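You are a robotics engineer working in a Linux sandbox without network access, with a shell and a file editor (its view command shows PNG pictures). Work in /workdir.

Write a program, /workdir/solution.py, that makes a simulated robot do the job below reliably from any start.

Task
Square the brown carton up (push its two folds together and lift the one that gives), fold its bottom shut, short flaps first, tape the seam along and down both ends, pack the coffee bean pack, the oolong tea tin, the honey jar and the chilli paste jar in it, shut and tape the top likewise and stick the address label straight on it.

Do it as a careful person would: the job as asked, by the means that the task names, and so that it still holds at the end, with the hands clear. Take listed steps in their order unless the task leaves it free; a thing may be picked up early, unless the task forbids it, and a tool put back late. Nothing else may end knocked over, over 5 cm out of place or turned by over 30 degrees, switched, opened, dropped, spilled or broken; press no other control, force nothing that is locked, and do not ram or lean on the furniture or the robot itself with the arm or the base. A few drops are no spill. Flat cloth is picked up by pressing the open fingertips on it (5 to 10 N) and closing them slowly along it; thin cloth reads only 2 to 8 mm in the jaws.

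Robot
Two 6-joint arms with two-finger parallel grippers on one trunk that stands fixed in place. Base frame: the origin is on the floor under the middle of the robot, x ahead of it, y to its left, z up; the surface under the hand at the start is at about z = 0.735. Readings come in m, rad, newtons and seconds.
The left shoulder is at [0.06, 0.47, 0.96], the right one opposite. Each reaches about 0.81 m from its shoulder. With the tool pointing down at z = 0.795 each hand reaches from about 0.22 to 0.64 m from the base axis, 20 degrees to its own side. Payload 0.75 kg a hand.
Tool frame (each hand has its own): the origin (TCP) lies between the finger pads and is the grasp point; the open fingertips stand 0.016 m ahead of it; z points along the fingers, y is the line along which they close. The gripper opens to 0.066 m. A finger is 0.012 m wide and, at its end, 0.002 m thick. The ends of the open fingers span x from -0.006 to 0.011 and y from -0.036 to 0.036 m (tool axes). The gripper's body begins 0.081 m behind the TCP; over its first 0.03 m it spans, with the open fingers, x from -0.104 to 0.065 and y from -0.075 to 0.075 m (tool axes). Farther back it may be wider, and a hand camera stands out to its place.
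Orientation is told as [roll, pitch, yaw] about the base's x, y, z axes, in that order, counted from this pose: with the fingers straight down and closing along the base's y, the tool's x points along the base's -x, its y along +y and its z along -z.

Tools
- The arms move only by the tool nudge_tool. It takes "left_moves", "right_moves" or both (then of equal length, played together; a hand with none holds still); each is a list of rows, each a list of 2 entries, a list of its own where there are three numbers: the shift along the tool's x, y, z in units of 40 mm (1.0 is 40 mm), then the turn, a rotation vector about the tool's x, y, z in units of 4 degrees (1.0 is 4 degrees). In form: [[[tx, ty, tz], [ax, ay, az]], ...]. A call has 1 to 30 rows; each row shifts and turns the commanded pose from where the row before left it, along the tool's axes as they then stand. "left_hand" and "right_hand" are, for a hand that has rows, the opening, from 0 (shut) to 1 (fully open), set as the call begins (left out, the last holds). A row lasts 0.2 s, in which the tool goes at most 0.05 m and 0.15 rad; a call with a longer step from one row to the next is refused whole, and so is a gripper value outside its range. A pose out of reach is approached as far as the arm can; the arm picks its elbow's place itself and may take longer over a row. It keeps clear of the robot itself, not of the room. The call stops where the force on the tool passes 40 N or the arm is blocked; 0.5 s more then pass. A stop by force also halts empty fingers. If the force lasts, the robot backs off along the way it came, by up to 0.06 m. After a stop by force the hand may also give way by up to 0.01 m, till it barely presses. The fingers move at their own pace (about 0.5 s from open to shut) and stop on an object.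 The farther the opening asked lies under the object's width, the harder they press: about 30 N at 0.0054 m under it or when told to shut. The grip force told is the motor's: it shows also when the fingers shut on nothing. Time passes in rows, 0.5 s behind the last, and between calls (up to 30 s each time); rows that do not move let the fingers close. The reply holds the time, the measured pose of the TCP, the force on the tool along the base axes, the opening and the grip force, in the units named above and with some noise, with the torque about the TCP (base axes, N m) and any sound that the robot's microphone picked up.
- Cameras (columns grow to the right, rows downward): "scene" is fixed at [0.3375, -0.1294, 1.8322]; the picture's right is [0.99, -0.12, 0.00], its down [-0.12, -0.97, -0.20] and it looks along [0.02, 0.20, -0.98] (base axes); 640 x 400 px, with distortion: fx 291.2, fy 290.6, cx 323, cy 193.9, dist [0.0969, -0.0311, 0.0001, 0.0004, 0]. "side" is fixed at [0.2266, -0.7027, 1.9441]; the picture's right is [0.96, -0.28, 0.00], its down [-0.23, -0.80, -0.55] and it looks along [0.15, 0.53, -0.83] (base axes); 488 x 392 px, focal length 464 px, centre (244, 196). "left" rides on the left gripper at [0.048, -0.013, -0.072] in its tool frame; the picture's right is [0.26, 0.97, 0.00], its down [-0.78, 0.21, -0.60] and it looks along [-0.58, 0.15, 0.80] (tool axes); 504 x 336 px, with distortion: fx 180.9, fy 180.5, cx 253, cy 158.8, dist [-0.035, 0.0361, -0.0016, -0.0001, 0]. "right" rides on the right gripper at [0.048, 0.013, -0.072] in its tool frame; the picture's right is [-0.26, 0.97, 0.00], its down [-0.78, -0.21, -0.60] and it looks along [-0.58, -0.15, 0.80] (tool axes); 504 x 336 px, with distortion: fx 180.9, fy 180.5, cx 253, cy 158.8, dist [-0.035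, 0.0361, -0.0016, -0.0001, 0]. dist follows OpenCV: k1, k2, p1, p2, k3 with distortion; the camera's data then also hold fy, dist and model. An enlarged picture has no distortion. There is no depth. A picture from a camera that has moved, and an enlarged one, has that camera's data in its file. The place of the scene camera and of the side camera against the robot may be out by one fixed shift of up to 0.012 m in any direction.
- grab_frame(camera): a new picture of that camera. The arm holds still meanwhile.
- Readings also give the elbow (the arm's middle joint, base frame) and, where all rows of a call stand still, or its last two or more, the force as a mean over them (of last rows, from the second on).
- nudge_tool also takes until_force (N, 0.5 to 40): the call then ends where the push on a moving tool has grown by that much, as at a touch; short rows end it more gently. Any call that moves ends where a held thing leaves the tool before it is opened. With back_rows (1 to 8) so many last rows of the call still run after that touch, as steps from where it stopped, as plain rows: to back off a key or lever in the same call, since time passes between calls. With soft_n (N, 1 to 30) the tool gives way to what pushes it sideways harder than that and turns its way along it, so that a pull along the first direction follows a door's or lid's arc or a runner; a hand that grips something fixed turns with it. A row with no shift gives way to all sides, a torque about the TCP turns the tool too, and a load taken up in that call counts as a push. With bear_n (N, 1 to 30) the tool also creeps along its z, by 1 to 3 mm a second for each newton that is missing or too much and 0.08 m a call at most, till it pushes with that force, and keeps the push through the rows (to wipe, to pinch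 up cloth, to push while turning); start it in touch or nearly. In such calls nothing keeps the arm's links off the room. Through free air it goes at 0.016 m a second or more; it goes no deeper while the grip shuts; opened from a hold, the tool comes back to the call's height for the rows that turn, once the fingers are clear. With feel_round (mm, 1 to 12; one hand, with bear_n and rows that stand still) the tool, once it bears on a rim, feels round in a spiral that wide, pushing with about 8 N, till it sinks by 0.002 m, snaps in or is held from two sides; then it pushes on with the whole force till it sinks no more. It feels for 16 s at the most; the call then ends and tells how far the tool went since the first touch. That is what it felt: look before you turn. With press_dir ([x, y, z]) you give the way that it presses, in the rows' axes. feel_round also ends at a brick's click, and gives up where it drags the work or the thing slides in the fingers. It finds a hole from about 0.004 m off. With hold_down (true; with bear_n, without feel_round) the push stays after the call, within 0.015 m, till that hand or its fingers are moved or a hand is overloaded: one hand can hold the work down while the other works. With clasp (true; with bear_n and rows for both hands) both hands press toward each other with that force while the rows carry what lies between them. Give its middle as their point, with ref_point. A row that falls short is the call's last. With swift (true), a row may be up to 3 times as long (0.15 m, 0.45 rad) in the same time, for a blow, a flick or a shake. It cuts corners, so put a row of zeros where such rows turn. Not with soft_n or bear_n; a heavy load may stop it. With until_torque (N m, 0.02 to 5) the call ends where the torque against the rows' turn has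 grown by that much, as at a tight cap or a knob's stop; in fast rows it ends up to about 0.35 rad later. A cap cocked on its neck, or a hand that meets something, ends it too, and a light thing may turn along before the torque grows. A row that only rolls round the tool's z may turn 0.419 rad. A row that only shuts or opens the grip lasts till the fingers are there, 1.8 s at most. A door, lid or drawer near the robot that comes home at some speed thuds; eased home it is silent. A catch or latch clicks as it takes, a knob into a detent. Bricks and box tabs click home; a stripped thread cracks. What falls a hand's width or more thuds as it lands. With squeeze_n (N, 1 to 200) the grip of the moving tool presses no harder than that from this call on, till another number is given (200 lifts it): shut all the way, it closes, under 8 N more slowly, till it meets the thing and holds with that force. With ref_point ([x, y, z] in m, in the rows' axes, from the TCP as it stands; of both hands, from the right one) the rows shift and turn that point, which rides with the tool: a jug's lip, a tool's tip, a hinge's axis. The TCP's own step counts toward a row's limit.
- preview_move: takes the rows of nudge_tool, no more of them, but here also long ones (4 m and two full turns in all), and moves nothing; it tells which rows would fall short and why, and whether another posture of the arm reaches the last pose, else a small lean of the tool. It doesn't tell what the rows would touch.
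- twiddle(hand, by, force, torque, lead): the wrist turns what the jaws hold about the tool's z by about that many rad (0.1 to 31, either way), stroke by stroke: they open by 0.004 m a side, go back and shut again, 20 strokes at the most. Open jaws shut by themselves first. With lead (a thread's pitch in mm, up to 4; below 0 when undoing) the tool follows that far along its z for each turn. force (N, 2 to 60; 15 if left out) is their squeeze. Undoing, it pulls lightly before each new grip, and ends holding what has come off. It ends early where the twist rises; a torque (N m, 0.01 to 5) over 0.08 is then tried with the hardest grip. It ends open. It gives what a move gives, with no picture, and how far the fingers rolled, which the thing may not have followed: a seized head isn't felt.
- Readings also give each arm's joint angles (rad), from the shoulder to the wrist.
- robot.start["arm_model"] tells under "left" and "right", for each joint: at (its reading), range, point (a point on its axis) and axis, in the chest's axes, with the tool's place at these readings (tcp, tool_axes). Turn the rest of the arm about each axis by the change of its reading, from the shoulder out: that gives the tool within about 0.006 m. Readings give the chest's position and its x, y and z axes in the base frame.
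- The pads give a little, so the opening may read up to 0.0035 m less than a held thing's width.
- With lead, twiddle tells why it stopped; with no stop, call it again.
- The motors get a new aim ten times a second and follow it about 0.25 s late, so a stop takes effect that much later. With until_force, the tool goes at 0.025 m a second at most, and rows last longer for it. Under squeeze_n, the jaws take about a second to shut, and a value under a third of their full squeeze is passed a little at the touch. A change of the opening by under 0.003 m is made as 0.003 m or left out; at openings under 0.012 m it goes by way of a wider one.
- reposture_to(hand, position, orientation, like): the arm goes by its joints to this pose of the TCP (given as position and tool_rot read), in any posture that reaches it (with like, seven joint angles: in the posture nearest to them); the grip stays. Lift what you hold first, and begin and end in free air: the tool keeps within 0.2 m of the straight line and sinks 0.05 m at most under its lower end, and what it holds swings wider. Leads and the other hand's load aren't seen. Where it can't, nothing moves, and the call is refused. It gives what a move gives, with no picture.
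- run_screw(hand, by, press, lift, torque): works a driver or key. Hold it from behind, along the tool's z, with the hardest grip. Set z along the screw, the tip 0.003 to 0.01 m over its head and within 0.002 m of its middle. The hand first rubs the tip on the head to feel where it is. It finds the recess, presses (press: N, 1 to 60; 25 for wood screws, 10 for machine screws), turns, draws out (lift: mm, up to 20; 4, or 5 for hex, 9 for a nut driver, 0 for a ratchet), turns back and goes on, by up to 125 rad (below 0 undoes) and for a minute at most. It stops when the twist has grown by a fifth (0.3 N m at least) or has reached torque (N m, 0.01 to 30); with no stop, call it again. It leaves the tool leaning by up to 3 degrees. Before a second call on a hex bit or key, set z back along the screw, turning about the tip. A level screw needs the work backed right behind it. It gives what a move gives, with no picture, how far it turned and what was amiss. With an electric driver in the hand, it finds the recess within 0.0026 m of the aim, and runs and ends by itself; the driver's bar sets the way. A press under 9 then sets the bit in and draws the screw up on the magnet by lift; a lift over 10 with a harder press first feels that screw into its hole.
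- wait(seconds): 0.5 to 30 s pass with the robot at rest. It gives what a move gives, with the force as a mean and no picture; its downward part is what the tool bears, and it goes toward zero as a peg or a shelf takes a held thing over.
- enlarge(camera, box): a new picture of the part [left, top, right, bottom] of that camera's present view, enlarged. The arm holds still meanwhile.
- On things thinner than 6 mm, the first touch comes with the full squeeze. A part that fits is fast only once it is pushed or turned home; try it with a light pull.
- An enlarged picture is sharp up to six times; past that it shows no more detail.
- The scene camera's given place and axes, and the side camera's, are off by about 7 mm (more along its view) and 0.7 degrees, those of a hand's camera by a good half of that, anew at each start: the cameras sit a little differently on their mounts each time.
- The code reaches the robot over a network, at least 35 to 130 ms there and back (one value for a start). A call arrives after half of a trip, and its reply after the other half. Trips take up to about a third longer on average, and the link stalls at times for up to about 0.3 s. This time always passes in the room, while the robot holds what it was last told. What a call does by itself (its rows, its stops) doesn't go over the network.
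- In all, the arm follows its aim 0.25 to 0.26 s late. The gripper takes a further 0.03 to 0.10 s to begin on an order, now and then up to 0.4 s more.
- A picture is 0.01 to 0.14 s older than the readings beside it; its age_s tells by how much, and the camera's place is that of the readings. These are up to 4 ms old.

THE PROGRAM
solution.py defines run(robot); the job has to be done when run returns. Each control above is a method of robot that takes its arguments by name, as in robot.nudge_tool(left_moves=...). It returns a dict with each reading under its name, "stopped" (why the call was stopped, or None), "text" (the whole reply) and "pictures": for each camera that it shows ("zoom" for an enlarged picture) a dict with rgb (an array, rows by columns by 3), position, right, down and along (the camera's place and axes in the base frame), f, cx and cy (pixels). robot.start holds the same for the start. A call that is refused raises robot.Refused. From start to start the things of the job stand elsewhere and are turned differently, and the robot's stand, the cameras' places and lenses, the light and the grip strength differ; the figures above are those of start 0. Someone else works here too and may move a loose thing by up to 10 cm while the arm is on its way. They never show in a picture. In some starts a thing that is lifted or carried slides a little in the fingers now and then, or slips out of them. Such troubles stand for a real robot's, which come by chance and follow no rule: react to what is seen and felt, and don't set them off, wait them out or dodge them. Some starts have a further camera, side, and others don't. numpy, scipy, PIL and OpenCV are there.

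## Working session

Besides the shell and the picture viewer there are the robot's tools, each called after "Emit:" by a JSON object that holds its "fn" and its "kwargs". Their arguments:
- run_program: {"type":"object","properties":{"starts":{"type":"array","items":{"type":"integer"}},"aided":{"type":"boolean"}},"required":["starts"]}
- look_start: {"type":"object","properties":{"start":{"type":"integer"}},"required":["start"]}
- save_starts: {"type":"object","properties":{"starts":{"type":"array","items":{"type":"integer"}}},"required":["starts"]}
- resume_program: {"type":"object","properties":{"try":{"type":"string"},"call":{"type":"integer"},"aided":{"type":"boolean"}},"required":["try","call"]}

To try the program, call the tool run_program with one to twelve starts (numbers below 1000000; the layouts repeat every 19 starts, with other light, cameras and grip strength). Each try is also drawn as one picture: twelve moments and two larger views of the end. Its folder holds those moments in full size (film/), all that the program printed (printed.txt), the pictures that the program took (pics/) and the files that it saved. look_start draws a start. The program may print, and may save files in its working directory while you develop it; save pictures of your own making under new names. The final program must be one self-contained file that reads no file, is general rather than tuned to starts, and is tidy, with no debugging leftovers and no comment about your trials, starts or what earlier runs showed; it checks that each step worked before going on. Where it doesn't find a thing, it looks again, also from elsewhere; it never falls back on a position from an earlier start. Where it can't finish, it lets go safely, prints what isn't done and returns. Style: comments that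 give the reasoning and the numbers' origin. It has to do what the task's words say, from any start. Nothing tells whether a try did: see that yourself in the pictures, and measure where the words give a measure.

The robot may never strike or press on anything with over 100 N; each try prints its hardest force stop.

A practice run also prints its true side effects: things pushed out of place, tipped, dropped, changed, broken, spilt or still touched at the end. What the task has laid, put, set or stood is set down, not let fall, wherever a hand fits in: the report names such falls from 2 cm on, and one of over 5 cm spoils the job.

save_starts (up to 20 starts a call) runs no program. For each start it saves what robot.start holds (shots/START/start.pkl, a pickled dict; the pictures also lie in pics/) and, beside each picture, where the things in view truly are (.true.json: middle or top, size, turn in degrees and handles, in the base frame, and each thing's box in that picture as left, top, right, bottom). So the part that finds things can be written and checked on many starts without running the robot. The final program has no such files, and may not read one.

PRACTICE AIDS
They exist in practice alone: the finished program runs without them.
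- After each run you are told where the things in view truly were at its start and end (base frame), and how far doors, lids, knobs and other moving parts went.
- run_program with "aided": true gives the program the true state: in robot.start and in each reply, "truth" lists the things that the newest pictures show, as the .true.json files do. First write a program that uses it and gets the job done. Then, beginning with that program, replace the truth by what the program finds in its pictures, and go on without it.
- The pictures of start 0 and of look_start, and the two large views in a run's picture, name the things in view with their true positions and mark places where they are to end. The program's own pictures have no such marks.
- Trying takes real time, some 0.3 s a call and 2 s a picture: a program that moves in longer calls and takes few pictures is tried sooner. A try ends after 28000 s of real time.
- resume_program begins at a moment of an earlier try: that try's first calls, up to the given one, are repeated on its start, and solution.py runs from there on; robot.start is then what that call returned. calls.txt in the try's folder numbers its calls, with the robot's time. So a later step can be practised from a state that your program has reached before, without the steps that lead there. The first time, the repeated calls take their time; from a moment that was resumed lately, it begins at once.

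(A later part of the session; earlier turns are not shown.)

```bash
cd /workdir && ls && ls x src && cat e1.py
```

```text
L
build.py
dry
e1.py
mont.py
pics
runs
shots
solution.py
src
start0
v
x
src:
a_math.py
b_rig.py

x:
__pycache__
cal1.py
cal2.py
cal2r.py
cal2w.py
cal3.py
cal4.py
cal5.py
cal6.py
dev.py
devtools.py
e_clasp.py
e_gun.py
e_long1.py
e_long2.py
e_long3.py
e_long4.py
e_long5.py
e_long6.py
e_overbend.py
e_short.py
e_square.py
e_square2.py
e_stand.py
e_t1.py
fit16.pkl
fit7.pkl
fr.py
fr2.py
fr3.py
full.py
lib0.py
loc0.pkl
loc16.pkl
loc7.pkl
locr7.pkl
locw16.pkl
locw7.pkl
off0.pkl
off16.pkl
off7.pkl
plot.py
rect.py
t1.py
t2.py
import full
def run(robot):
    rig,ex=resume(robot,'052_start7','forty'); QUIET[0]=True; tr=devroom(rig,7)
    E=vec(.450,.046,.861); L=E+Z*.051; W=.066; T=vec(0,0,TIP)
    rig.room.put('carton',E,np.eye(3),vec(.08,.115,.127))
    def A(s,el): return axes_zx(-s*Y*np.cos(el*DEG)-Z*np.sin(el*DEG),Z)
    def turn(p,a,sx=-1):
        H=L+X*sx*.075; R=rot_y(-sx*a*DEG); return H+R@(p[0]-H),R@p[1]
    def back(p,d): return shifted(p,-p[1][:,2]*d)
    def show(t): angles(rig,t); P('      ',rig.force('left'),rig.force('right'),[np.round((rig.pose(h)[0]-rig.goal(h)[0])*1000) for h in HANDS],[rig.width(h) for h in HANDS])
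    hp=posed(A(1,12),T,L+vec(-.0768,.086,.052)); fp=posed(A(-1,12),T,L+vec(.0768,-.088,.057))
    C=vec(.40,.05,.861); p=turn(hp,45)
    def carried(k): R=rot_z(k*66*DEG); return E+(C-E)*k+R@(p[0]-E),R@p[1]
    rig.move({'left':shifted(rig.goal('left'),Z*.04+Y*.08)},step=.015,opening={'left':.03})
    rig.enter([0],lambda o:{'left':[back(turn(hp,37),.06),turn(hp,37),turn(hp,82),p]+[carried(k) for k in (.3,.6,1)]},'high',skip=('carton','right'),opening=.03); rig.settle('left')
    rig.move({'left':turn(hp,37)},step=.012); rig.settle('left'); rig.grip({'left':0}); show('left pinch')
    rig.move({'left':shifted(rig.goal('left'),-Z*.003)}); show('press')
    q=turn(rig.goal('right'),-4); R=rot_y(35*DEG); q=shifted(q,-R@X*.005); rig.move({'right':q},opening={'right':.014}); show('right open')
    rig.move({'right':shifted(q,R@vec(0,-.02,.003))},step=.006); show('right 20')
    rig.move({'right':shifted(q,R@vec(0,-.06,.012))},step=.012); show('right out')
    rig.move({'right':shifted(q,R@vec(0,-.09,.04))}); rig.move({'left':turn(hp,37)})
    rig.enter([0],lambda o:{'right':[back(fp,.05),fp,turn(fp,40,1),turn(fp,82,1)]},'far',skip=('carton',),opening=.03); rig.settle('right')
    rig.move({'right':fp},step=.012); rig.settle('right'); rig.grip({'right':0}); show('right pinch')
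    if rig.width('right')<.001: return
    def both(*w): return {'left':[turn(hp,a) for a,b in w],'right':[turn(fp,b,1) for a,b in w]}
    rig.move(both((42,12),(49,24),(56,36),(63,48),(70,60),(74,72),(80,82)),step=.008,turn=.1); show(82)
    rig.move(both((70,70),(58,58),(45,45)),step=.008,turn=.1); show(45)
    rig.grip({'right':.035}); rig.move({'right':back(rig.goal('right'),.07)},step=.012); show('right off')
    rig.move({'right':shifted(rig.goal('right'),-Y*.06+Z*.03)})
    rig.move({'left':[carried(k) for k in np.linspace(.1,1,10)]},step=.012,turn=.08); show('turned')
    rig.grip({'left':.035}); rig.move({'left':back(rig.goal('left'),.05)},step=.012); snap(rig,C,.25); pb(rig)
    B=boxpose(rig) if not os.environ.get('DRY') else (C,rot_z(-30*DEG)); t=-B[1][:,0]; top=B[0]+Z*.0545
    H=posed(axes_zx(-t*np.cos(50*DEG)-Z*np.sin(50*DEG),Z),T,top+t*.07)
    rig.room.put('carton',B[0],B[1],vec(.115,.11,.08))
    rig.enter([0],lambda o:{'left':[shifted(H,Z*.075),H]},'hold',skip=('carton',),opening=W); rig.settle('left')
    rig.move({'left':shifted(H,-Z*.001)},step=.008); snap(rig,C,.2,'side'); show('held'); pb(rig); ck(rig,'shut',top=top,t=t)
    g=tr['red tape gun']; Rg=rot_z(g['yaw']*DEG); G=(vec(*g['centre'])-Rg@vec(-.036,-.0095,0),Rg)
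    grasp=(vec(-.076,-.026,.006),DOWN); K=compose(G,grasp)
    rig.enter([0],lambda o:{'right':[shifted(K,Z*.08),K]},'gun',skip=('red tape gun',),opening=.045); rig.settle('right')
    rig.move({'right':K},step=.012); rig.settle('right'); rig.grip({'right':0},rows=5); gunpose(rig,grasp)
    rig.move({'right':shifted(K,Z*.2)},step=.015); snap(rig,G[0]+Z*.15,.25,'side'); grasp=gunpose(rig,grasp)
    ck(rig,'gun',top=top,t=t,grasp=grasp,G=G)
```

```bash
cd /workdir && cat src/a_math.py src/b_rig.py
```

```text
import cv2
import numpy as np
from scipy.optimize import least_squares
from scipy.spatial.transform import Rotation

# ------------------------------------------------------------------ geometry
# A pose is a pair (position, rotation matrix); the matrix's columns are the frame's axes in the base frame.

X, Y, Z = np.eye(3)
DEG = np.pi / 180
TABLE = 0.735                       # height of the table top, as the task gives it
DOWN = np.diag([-1.0, 1.0, -1.0])   # the tool's axes at roll = pitch = yaw = 0


class Trouble(Exception):
    """A step cannot go on; the text says why."""


def vec(*values):
    return np.array(values, float)


def norm(v):
    return float(np.linalg.norm(v))


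def unit(v):
    return np.asarray(v, float) / norm(v)


def rot_x(a):
    c, s = np.cos(a), np.sin(a)
    return np.array([[1, 0, 0], [0, c, -s], [0, s, c]])


def rot_y(a):
    c, s = np.cos(a), np.sin(a)
    return np.array([[c, 0, s], [0, 1, 0], [-s, 0, c]])


def rot_z(a):
    c, s = np.cos(a), np.sin(a)
    return np.array([[c, -s, 0], [s, c, 0], [0, 0, 1]])


def rot(v):
    """Rotation matrix of a rotation vector."""
    return cv2.Rodrigues(np.asarray(v, float))[0]


def rotvec(m):
    return Rotation.from_matrix(m).as_rotvec()


def wrap(a, period=2 * np.pi):
    return (a + period / 2) % period - period / 2


def heading(v):
    return float(np.arctan2(v[1], v[0]))


def axes_zy(z, y):
    """Tool axes with the fingers along z and closing as nearly along y as that allows."""
    z = unit(z)
    y = unit(y - z * (y @ z))
    return np.c_[np.cross(y, z), y, z]


def axes_zx(z, x):
    """Tool axes with the fingers along z and the camera's side as nearly toward x as that allows."""
    return axes_zy(z, np.cross(z, x))


def compose(a, b):
    return a[0] + a[1] @ b[0], a[1] @ b[1]


def place(pose, point):
    """Where a point that is given in a pose's frame lies."""
    return pose[0] + pose[1] @ point


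def posed(axes, point, at):
    """The pose with these axes that has its own `point` at the place `at`."""
    return at - axes @ point, axes


def invert(a):
    return -a[1].T @ a[0], a[1].T


def between(a, b, t):
    return a[0] + (b[0] - a[0]) * t, a[1] @ rot(rotvec(a[1].T @ b[1]) * t)


def shifted(pose, d):
    return pose[0] + d, pose[1]


# ---------------------------------------------------------------- kinematics
# Link lengths, shoulder places and joint ranges are those of robot.start["arm_model"]. Its third joint is fixed and
# left out, and the left arm's yaw and roll joints count the other way round.

HANDS = ("left", "right")
SIGN = {"left": -1, "right": 1}
SHOULDER = {"left": vec(0.06, 0.47, 0.96), "right": vec(0.06, -0.47, 0.96)}
UPPER_ARM, UPPER_ARM_CRANK = np.hypot(0.3, 0.06), np.arctan2(0.06, 0.3)
FOREARM, WRIST_TO_TCP = 0.3, 0.2
JOINT_LOW = vec(-3.054, -1.815, 0.035, -3.054, -1.832, -3.054)
JOINT_HIGH = vec(3.054, 1.221, 3.106, 3.054, 2.199, 3.054)
FLANGE = np.array([[0, 0, 1.0], [0, 1, 0], [-1, 0, 0]])
TIP = 0.016                         # the fingertips stand this far ahead of the TCP


def other_hand(hand):
    return "right" if hand == "left" else "left"


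def links(hand, q):
    """Elbow, wrist centre and tool pose at the joint angles q."""
    s = SIGN[hand]
    base = rot_z(s * q[0])
    elbow = SHOULDER[hand] + base @ vec(np.sin(q[1] + UPPER_ARM_CRANK), 0, np.cos(q[1] + UPPER_ARM_CRANK)) * UPPER_ARM
    fore = base @ rot_y(q[1] + q[2] - np.pi / 2)
    wrist = elbow + fore[:, 0] * FOREARM
    tool = fore @ rot_x(s * q[3]) @ rot_y(q[4]) @ rot_x(s * q[5]) @ FLANGE
    return elbow, wrist, (wrist + tool[:, 2] * WRIST_TO_TCP, tool)


def forward(hand, q):
    return links(hand, q)[2]


def postures(hand, pose):
    """The two elbow-up sets of joint angles that give the pose (wrist bent either way); none if out of reach."""
    s = SIGN[hand]
    w = pose[0] - pose[1][:, 2] * WRIST_TO_TCP - SHOULDER[hand]
    d = norm(w)
    if not 0.05 < d < UPPER_ARM + FOREARM - 1e-4:
        return []
    yaw = heading(w)
    lift = np.arctan2(np.hypot(w[0], w[1]), w[2]) - np.arccos((UPPER_ARM**2 + d * d - FOREARM**2) / (2 * UPPER_ARM * d))
    bend = np.pi - np.arccos((UPPER_ARM**2 + FOREARM**2 - d * d) / (2 * UPPER_ARM * FOREARM))
    m = (rot_z(yaw) @ rot_y(lift + bend - np.pi / 2)).T @ pose[1] @ FLANGE.T
    return [vec(s * yaw, lift - UPPER_ARM_CRANK, bend + UPPER_ARM_CRANK, s * np.arctan2(k * m[1, 0], -k * m[2, 0]),
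                k * np.arccos(np.clip(m[0, 0], -1, 1)), s * np.arctan2(k * m[0, 1], k * m[0, 2])) for k in (1, -1)]


def slack(q):
    """How far (rad) a posture is from the joints' ends, the stretched elbow and the straight (singular) wrist."""
    return float(min((q - JOINT_LOW).min(), (JOINT_HIGH - q).min(), q[2] - 0.36, abs(q[4]) - 0.1))


# -------------------------------------------------------------------- motion

# The soft joints come to rest short of their command: by their friction, against the way they last moved, and by
# their sag. Both are added to the command beforehand. The figures are command minus reading in free moves; at the
# shoulder they grow with the lever (m) on which the arm's weight hangs.
FRICTION = vec(0.15, 0.5, 0.4, 0.1, 0.2, 0.1) * DEG
SAG = vec(0, 0, 0.2, 0, 0, 0) * DEG
FRICTION_PER_LEVER = vec(0, 1.4, 0, 0, 0, 0) * DEG
SAG_PER_LEVER = vec(0, 2.2, 0, 0, 0, 0) * DEG
MAX_OPENING = 0.066


# For planning, a hand is a set of balls [x, y, z, radius] in tool axes, after the task's figures and the hand cameras'
# pictures: one finger (counted from its pad), then the rail, the two camera housings, the motor and the wrist.
FINGER_BALLS = np.array([[0, 0.002, 0.012, 0.005], [0, 0.004, 0, 0.008], [0, 0.009, -0.02, 0.014],
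                         [0, 0.014, -0.045, 0.02], [0, 0.016, -0.065, 0.022]])
HAND_BALLS = np.array([[0, y, -0.088, 0.026] for y in (-0.054, -0.018, 0.018, 0.054)] + [
    [0.05, 0, -0.08, 0.022], [-0.045, 0, -0.115, 0.025], [-0.082, 0, -0.125, 0.032],
    [0, 0, -0.125, 0.04], [0, 0, -0.165, 0.036], [0, 0, -0.2, 0.04]])
NO_BALLS = np.zeros((0, 4))


def balls_at(pose, balls):
    return np.c_[pose[0] + balls[:, :3] @ pose[1].T, balls[:, 3]]


def ball_gap(a, b):
    return float((np.linalg.norm(a[:, None, :3] - b[None, :, :3], axis=2) - a[:, None, 3] - b[None, :, 3]).min())


class Room:
    """The things to keep clear of, as boxes (pose, half sizes) by name."""

    def __init__(self):
        self.boxes = {}
        self.put("table", vec(0.6, 0, TABLE - 0.2), np.eye(3), vec(0.8, 1.5, 0.2))
        self.put("platform", vec(-0.08, 0, 0.8), np.eye(3), vec(0.25, 0.7, 0.08))       # the plate that bears the arms
        self.put("mast", vec(-0.2, 0, 1.2), np.eye(3), vec(0.1, 0.2, 0.5))

    def put(self, name, centre, axes, half):
        self.boxes[name] = centre, axes, half

    def gaps(self, balls, skip=()):
        """For balls of any array shape: the distance of each from the nearest box."""
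        out = np.inf
        for name, (centre, axes, half) in self.boxes.items():
            if name not in skip:
                d = np.abs((balls[..., :3] - centre) @ axes) - half
                out = np.minimum(out, np.linalg.norm(np.maximum(d, 0), axis=-1) + np.minimum(d.max(-1), 0))
        return out - balls[..., 3]


class Arm:
    """What is known of one arm. True joint angles are the readings plus `offset`."""

    def __init__(self, hand, reading):
        self.hand = hand
        self.offset = np.zeros(6)
        self.mount = np.zeros(6)        # shift and turn of the hand camera on its mount, in tool axes
        self.trim = np.zeros((6, 2))    # for each joint: the bias and the friction that it shows beyond the figures
        self.doubt = np.tile(np.diag([0.4 * DEG, 0.15 * DEG]) ** 2, (6, 1, 1))     # and their covariance
        self.load = NO_BALLS            # what the hand carries
        self.restart(reading)

    def restart(self, reading):
        """At the start and after a stop the robot's commanded pose is the measured one."""
        self.goal = reading             # the joint readings that are aimed at
        self.command = forward(self.hand, reading)      # copy of the robot's commanded pose, from which its rows count
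        self.way = np.zeros(6)          # -1..1 for each joint: the side of its friction that it leans on
        self.doubt[:, 0, 0] += (0.3 * DEG) ** 2

    def aim(self, q):
        """Makes q the goal and returns the pose to command for it."""
        self.way = np.clip(self.way + np.clip((q - self.goal) / (0.06 * DEG), -1, 1), -1, 1)
        self.doubt[:, 0, 0] += (0.07 * DEG) ** 2 * np.abs(q - self.goal).max() / DEG / 3
        self.goal = q
        elbow, wrist, (tcp, _) = links(self.hand, q)
        lever = (0.5 * elbow + 0.5 * wrist + 0.25 * tcp - 1.25 * SHOULDER[self.hand]) @ rot_z(SIGN[self.hand] * q[0])[:, 0]
        friction = FRICTION + FRICTION_PER_LEVER * lever + self.trim[:, 1]
        return forward(self.hand, q + friction * self.way - SAG - SAG_PER_LEVER * lever + self.trim[:, 0])

    def learn(self, reading, before):
        """A Kalman step on the trim, from the joints that were sliding in a free move or fell short of their goal."""
        for j, miss in enumerate(np.clip(self.goal - reading, -1.5 * DEG, 1.5 * DEG)):
            way = self.way[j]
            if abs(way) == 1 and (miss * way > 0 or (reading[j] - before[j]) * way > 0.2 * DEG):
                seen = self.doubt[j] @ vec(1, way)
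                gain = seen / (seen @ vec(1, way) + (0.12 * DEG) ** 2)
                self.trim[j] += gain * miss
                self.doubt[j] += np.diag([(0.08 * DEG) ** 2, 0]) - np.outer(gain, seen)

    def solve(self, pose, near):
        """Joint readings for a true pose, in the posture nearest to `near`; None if there is none."""
        found = [q - self.offset for q in postures(self.hand, pose)]
        return min(found, key=lambda q: np.abs(q - near).sum()) if found else None

    def track(self, poses, start):
        """Joint readings along closely spaced poses; None where the arm cannot follow them without a jump."""
        out = []
        for pose in poses:
            q = self.solve(pose, start)
            if q is None or slack(q) < 0.04 or np.abs(q - start).max() > 0.7:
                return None
            out.append(q)
            start = q
        return out

    def balls(self, q, opening):
        """Hand, load and forearm at the joint readings q."""
        elbow, wrist, tool = links(self.hand, q + self.offset)
        finger = FINGER_BALLS + vec(0, opening / 2, 0, 0)
        forearm = [[*(wrist + (elbow - wrist) * t), 0.04] for t in (0.2, 0.4, 0.6, 0.8, 1.0)]
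        return np.r_[balls_at(tool, np.r_[finger, finger * vec(1, -1, 1, 1), HAND_BALLS, self.load]), forearm]


class Rig:
    """Moves both arms in true coordinates and keeps the newest readings."""

    def __init__(self, robot):
        self.robot = robot
        self.room = Room()
        self.reading = robot.start
        self.arms = {hand: Arm(hand, self.joints(hand)) for hand in HANDS}
        self.before = {hand: self.joints(hand) for hand in HANDS}      # the joints before the last call

    def joints(self, hand):
        """The joint readings, made to agree with the TCP's position, which is read five times as finely."""
        q = np.delete(vec(*self.reading[hand + "_joint angles"]), 2)
        near = [p for p in postures(hand, (vec(*self.reading[hand + "_position"]), forward(hand, q)[1]))
                if np.abs(p - q).max() < 2 * DEG]
        return near[0] if near else q

    def pose(self, hand):
        """Where the tool truly is."""
        return forward(hand, self.joints(hand) + self.arms[hand].offset)

    def goal(self, hand):
        """Where the tool was last sent."""
        return forward(hand, self.arms[hand].goal + self.arms[hand].offset)

    def width(self, hand):
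        return self.reading[hand + "_width"]

    def force(self, hand):
        return vec(*self.reading[hand + "_ft_force"])

    def send(self, commands, opening=None, **options):
        """Plays commanded poses as rows, 30 to a call. Returns False if the robot stopped or fell short."""
        count = len(next(iter(commands.values())))
        for first in range(0, count, 30):
            call = dict(options)
            for hand, poses in commands.items():
                arm, rows = self.arms[hand], []
                for pose in poses[first:first + 30]:
                    shift, turn = compose(invert(arm.command), pose)
                    rows.append([(shift / 0.04).tolist(), (rotvec(turn) / (4 * DEG)).tolist()])
                    arm.command = pose
                call[hand + "_moves"] = rows
                if opening and hand in opening:
                    call[hand + "_hand"] = float(np.clip(opening[hand] / MAX_OPENING, 0, 1))
            self.before.update({hand: self.joints(hand) for hand in commands})
            self.reading = self.robot.nudge_tool(**call)
            log_move(self, commands)  # DEV
            if self.reading["stopped"] or "out of reach" in self.reading["text"]:
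                for hand in commands:
                    self.arms[hand].restart(self.joints(hand))
                return False
        return True

    def follow(self, tracks, opening=None, **options):
        """Plays tracks of joint readings."""
        return self.send({hand: [self.arms[hand].aim(q) for q in track] for hand, track in tracks.items()},
                         opening, **options)

    def sample(self, routes, step, turn, starts=None):
        """Cuts routes (lists of poses, equally long for both hands) into steps that the hands take together."""
        out = {hand: [starts[hand] if starts else self.goal(hand)] for hand in routes}
        for i in range(len(next(iter(routes.values())))):
            legs = {hand: (out[hand][-1], route[i]) for hand, route in routes.items()}
            n = int(np.ceil(max(max(norm(b[0] - a[0]) / step, norm(rotvec(a[1].T @ b[1])) / turn, 0.5)
                                for a, b in legs.values())))
            for hand, (a, b) in legs.items():
                out[hand] += [between(a, b, (k + 1) / n) for k in range(n)]
        return {hand: poses[1:] for hand, poses in out.items()}

    def plan(self, hand, route, step=0.03, turn=0.15):
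        """The track of joint readings along a route, in the wrist posture that leaves the most slack; or None."""
        arm = self.arms[hand]
        poses = route[:1] + self.sample({hand: route[1:]}, step, turn, {hand: route[0]})[hand]
        tracks = [arm.track(poses, q - arm.offset) for q in postures(hand, route[0])]
        return max((t for t in tracks if t), key=lambda t: min(map(slack, t)), default=None)

    def move(self, routes, step=0.025, turn=0.11, opening=None, **options):
        """Takes one or both tools in straight lines through the given poses; step and turn are per 0.2 s row."""
        routes = {hand: route if isinstance(route, list) else [route] for hand, route in routes.items()}
        tracks = {}
        for hand, poses in self.sample(routes, step, turn).items():
            tracks[hand] = self.arms[hand].track(poses, self.arms[hand].goal)
            if tracks[hand] is None:
                raise Trouble(f"the {hand} arm cannot reach along the way it needs")
        return self.follow(tracks, opening, **options)

    def miss(self, hand, point=vec(0, 0, TIP)):
        """From where that point of the tool was sent to where it is."""
        return place(self.pose(hand), point) - place(self.goal(hand), point)

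    def settle(self, *hands, point=vec(0, 0, TIP), within=0.0015, rounds=4):
        """In free air: learns from what is left between goal and reading, and works it off at that point of the tool.

        A hand that still misses by 4 mm leans on something. What it has learnt is then dropped, and False returned."""
        trims = {hand: self.arms[hand].trim.copy() for hand in hands}
        for left in range(rounds, -1, -1):
            tracks = {}
            for hand in hands:
                arm, q = self.arms[hand], self.joints(hand)
                arm.learn(q, self.before[hand])
                self.before[hand] = q
                if left and np.abs(self.miss(hand, point)).max() > within:
                    miss = arm.goal - q
                    arm.way = np.where(np.abs(miss) > 0.07 * DEG, np.sign(miss), 0.5 * arm.way)
                    tracks[hand] = [arm.goal] * 2
            if not tracks or not self.follow(tracks):
                break
            hands = tuple(tracks)
        held = [hand for hand in trims if norm(self.miss(hand, point)) > 0.004]
        for hand in held:
            self.arms[hand].trim = trims[hand]
        return not held

    def grip(self, opening, rows=3, **options):
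        """Sets the openings (m) while the arms stand still."""
        return self.send({hand: [self.arms[hand].command] * rows for hand in opening}, opening, **options)

    def swing(self, hand, q):
        """Goes by the joints to the joint readings q; for large turns and changes of posture in free air."""
        arm = self.arms[hand]
        arm.way = np.sign(q - arm.goal)
        arm.command = arm.aim(q)
        self.before[hand] = self.joints(hand)
        self.reading = self.robot.reposture_to(
            hand=hand, position=arm.command[0].tolist(), like=np.insert(q, 2, 0.0).tolist(),
            orientation=Rotation.from_matrix(arm.command[1] @ DOWN).as_euler("xyz").tolist())
        log_move(self, [hand])  # DEV
        if self.reading["stopped"]:
            arm.restart(self.joints(hand))
            raise Trouble(f"the {hand} arm met something on its way")

    # ------------------------------------------------------------ planning

    def gaps(self, hand, track, skip=(), opening=None):
        """For each posture of a track: how far the arm is from the room's things and, unless skipped, the other arm."""
        opening = self.width(hand) if opening is None else opening
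        balls = np.array([self.arms[hand].balls(q, opening) for q in track])
        gaps = self.room.gaps(balls, skip).min(axis=1)
        other = other_hand(hand)
        if other not in skip:
            there = self.arms[other].balls(self.arms[other].goal, self.width(other))
            gaps = np.minimum(gaps, [ball_gap(b, there) for b in balls])
        return gaps

    def merit(self, hand, route, skip=(), opening=None):
        """(merit, track) of a route. 1 is 0.3 rad of slack and 15 mm of room or more; under 0 it does not work."""
        track = self.plan(hand, route)
        if track is None:
            return -9.0, None
        return min(min(map(slack, track)) / 0.3, self.gaps(hand, track, skip, opening).min() / 0.015, 1.0), track

    def choose(self, options, routes_of, what, skip=(), opening=None):
        """The first option whose routes ({hand: poses}) have full merit, else the best; with its routes and tracks."""
        best = 0.0, None
        for option in options:
            routes, tracks, worst = routes_of(option), {}, 1.0
            for hand, route in routes.items():
                if worst > best[0]:
                    merit, tracks[hand] = self.merit(hand, route, tuple(skip) + tuple(routes), opening)
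                    worst = min(worst, merit)
            if worst > best[0]:
                best = worst, (option, routes, tracks)
            if worst == 1.0:
                break
        log_choice(what, best)  # DEV
        if best[1] is None:
            raise Trouble(f"there is no room or reach to {what}")
        return best[1]

    def travel(self, hand, q, skip=()):
        """Takes a hand through free air to the joint readings q: straight if it can, else by the joints and round."""
        arm = self.arms[hand]
        start, end = self.goal(hand), forward(hand, q + arm.offset)
        ends = self.gaps(hand, [arm.goal, q], skip)

        def margin(track):
            # 30 mm of room are wanted, less near an end that has less itself.
            at = np.array([forward(hand, p + arm.offset)[0] for p in track])
            wanted = np.minimum(0.03, np.minimum(ends[0] + 0.3 * np.linalg.norm(at - start[0], axis=1),
                                                 ends[1] + 0.3 * np.linalg.norm(at - end[0], axis=1)))
            return (self.gaps(hand, track, skip) - wanted).min()

        line = arm.track(self.sample({hand: [end]}, 0.035, 0.12)[hand], arm.goal)
        if line and np.abs(line[-1] - q).max() < 0.01 and min(map(slack, line)) > min(0.2, slack(q), slack(arm.goal)) - 0.02 \
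                and margin(line) > -0.004:
            self.follow({hand: line})
            return
        best = -0.02, None
        for stops in self.detours(hand, q):
            legs = zip([arm.goal] + stops, stops)
            value = margin([p for a, b in legs for p in np.linspace(a, b, int(np.abs(b - a).max() / 0.07) + 2)])
            if value > best[0]:
                best = value, stops
            if value > -0.004:
                break
        if best[1] is None:
            raise Trouble(f"the {hand} arm finds no free way")
        for stop in best[1]:
            self.swing(hand, stop)

    def detours(self, hand, q):
        """Lists of stops that end at q, the short ones first: none, then over the start, over the end and over both."""
        arm = self.arms[hand]

        def over(p):
            pose = forward(hand, p + arm.offset)
            home = unit((SHOULDER[hand] - pose[0]) * vec(1, 1, 0))
            found = [arm.solve(shifted(pose, Z * up + home * back), p)
                     for up, back in ((0.08, 0), (0.08, 0.08), (0.16, 0.05), (0.16, 0.15), (0.25, 0.15), (0.04, 0.2))]
            return [f for f in found if f is not None and slack(f) > 0.04]

        first, last = over(arm.goal), over(q)
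        ways = [[q]] + [[p, q] for p in first + last] + [[a, b, q] for a in first for b in last]
        return sorted(ways, key=lambda way: len(way) + np.abs(np.diff([arm.goal] + way, axis=0))[:, :3].sum())

    def enter(self, options, routes_of, what, skip=(), opening=None):
        """Chooses among routes and takes the hands to their first poses; returns the option and its routes."""
        option, routes, tracks = self.choose(options, routes_of, what, skip, opening)
        if opening is not None and any(abs(self.width(hand) - opening) > 0.004 for hand in routes):
            self.grip({hand: opening for hand in routes}, rows=1)
        for hand, track in tracks.items():
            self.travel(hand, track[0])
        return option, routes
```

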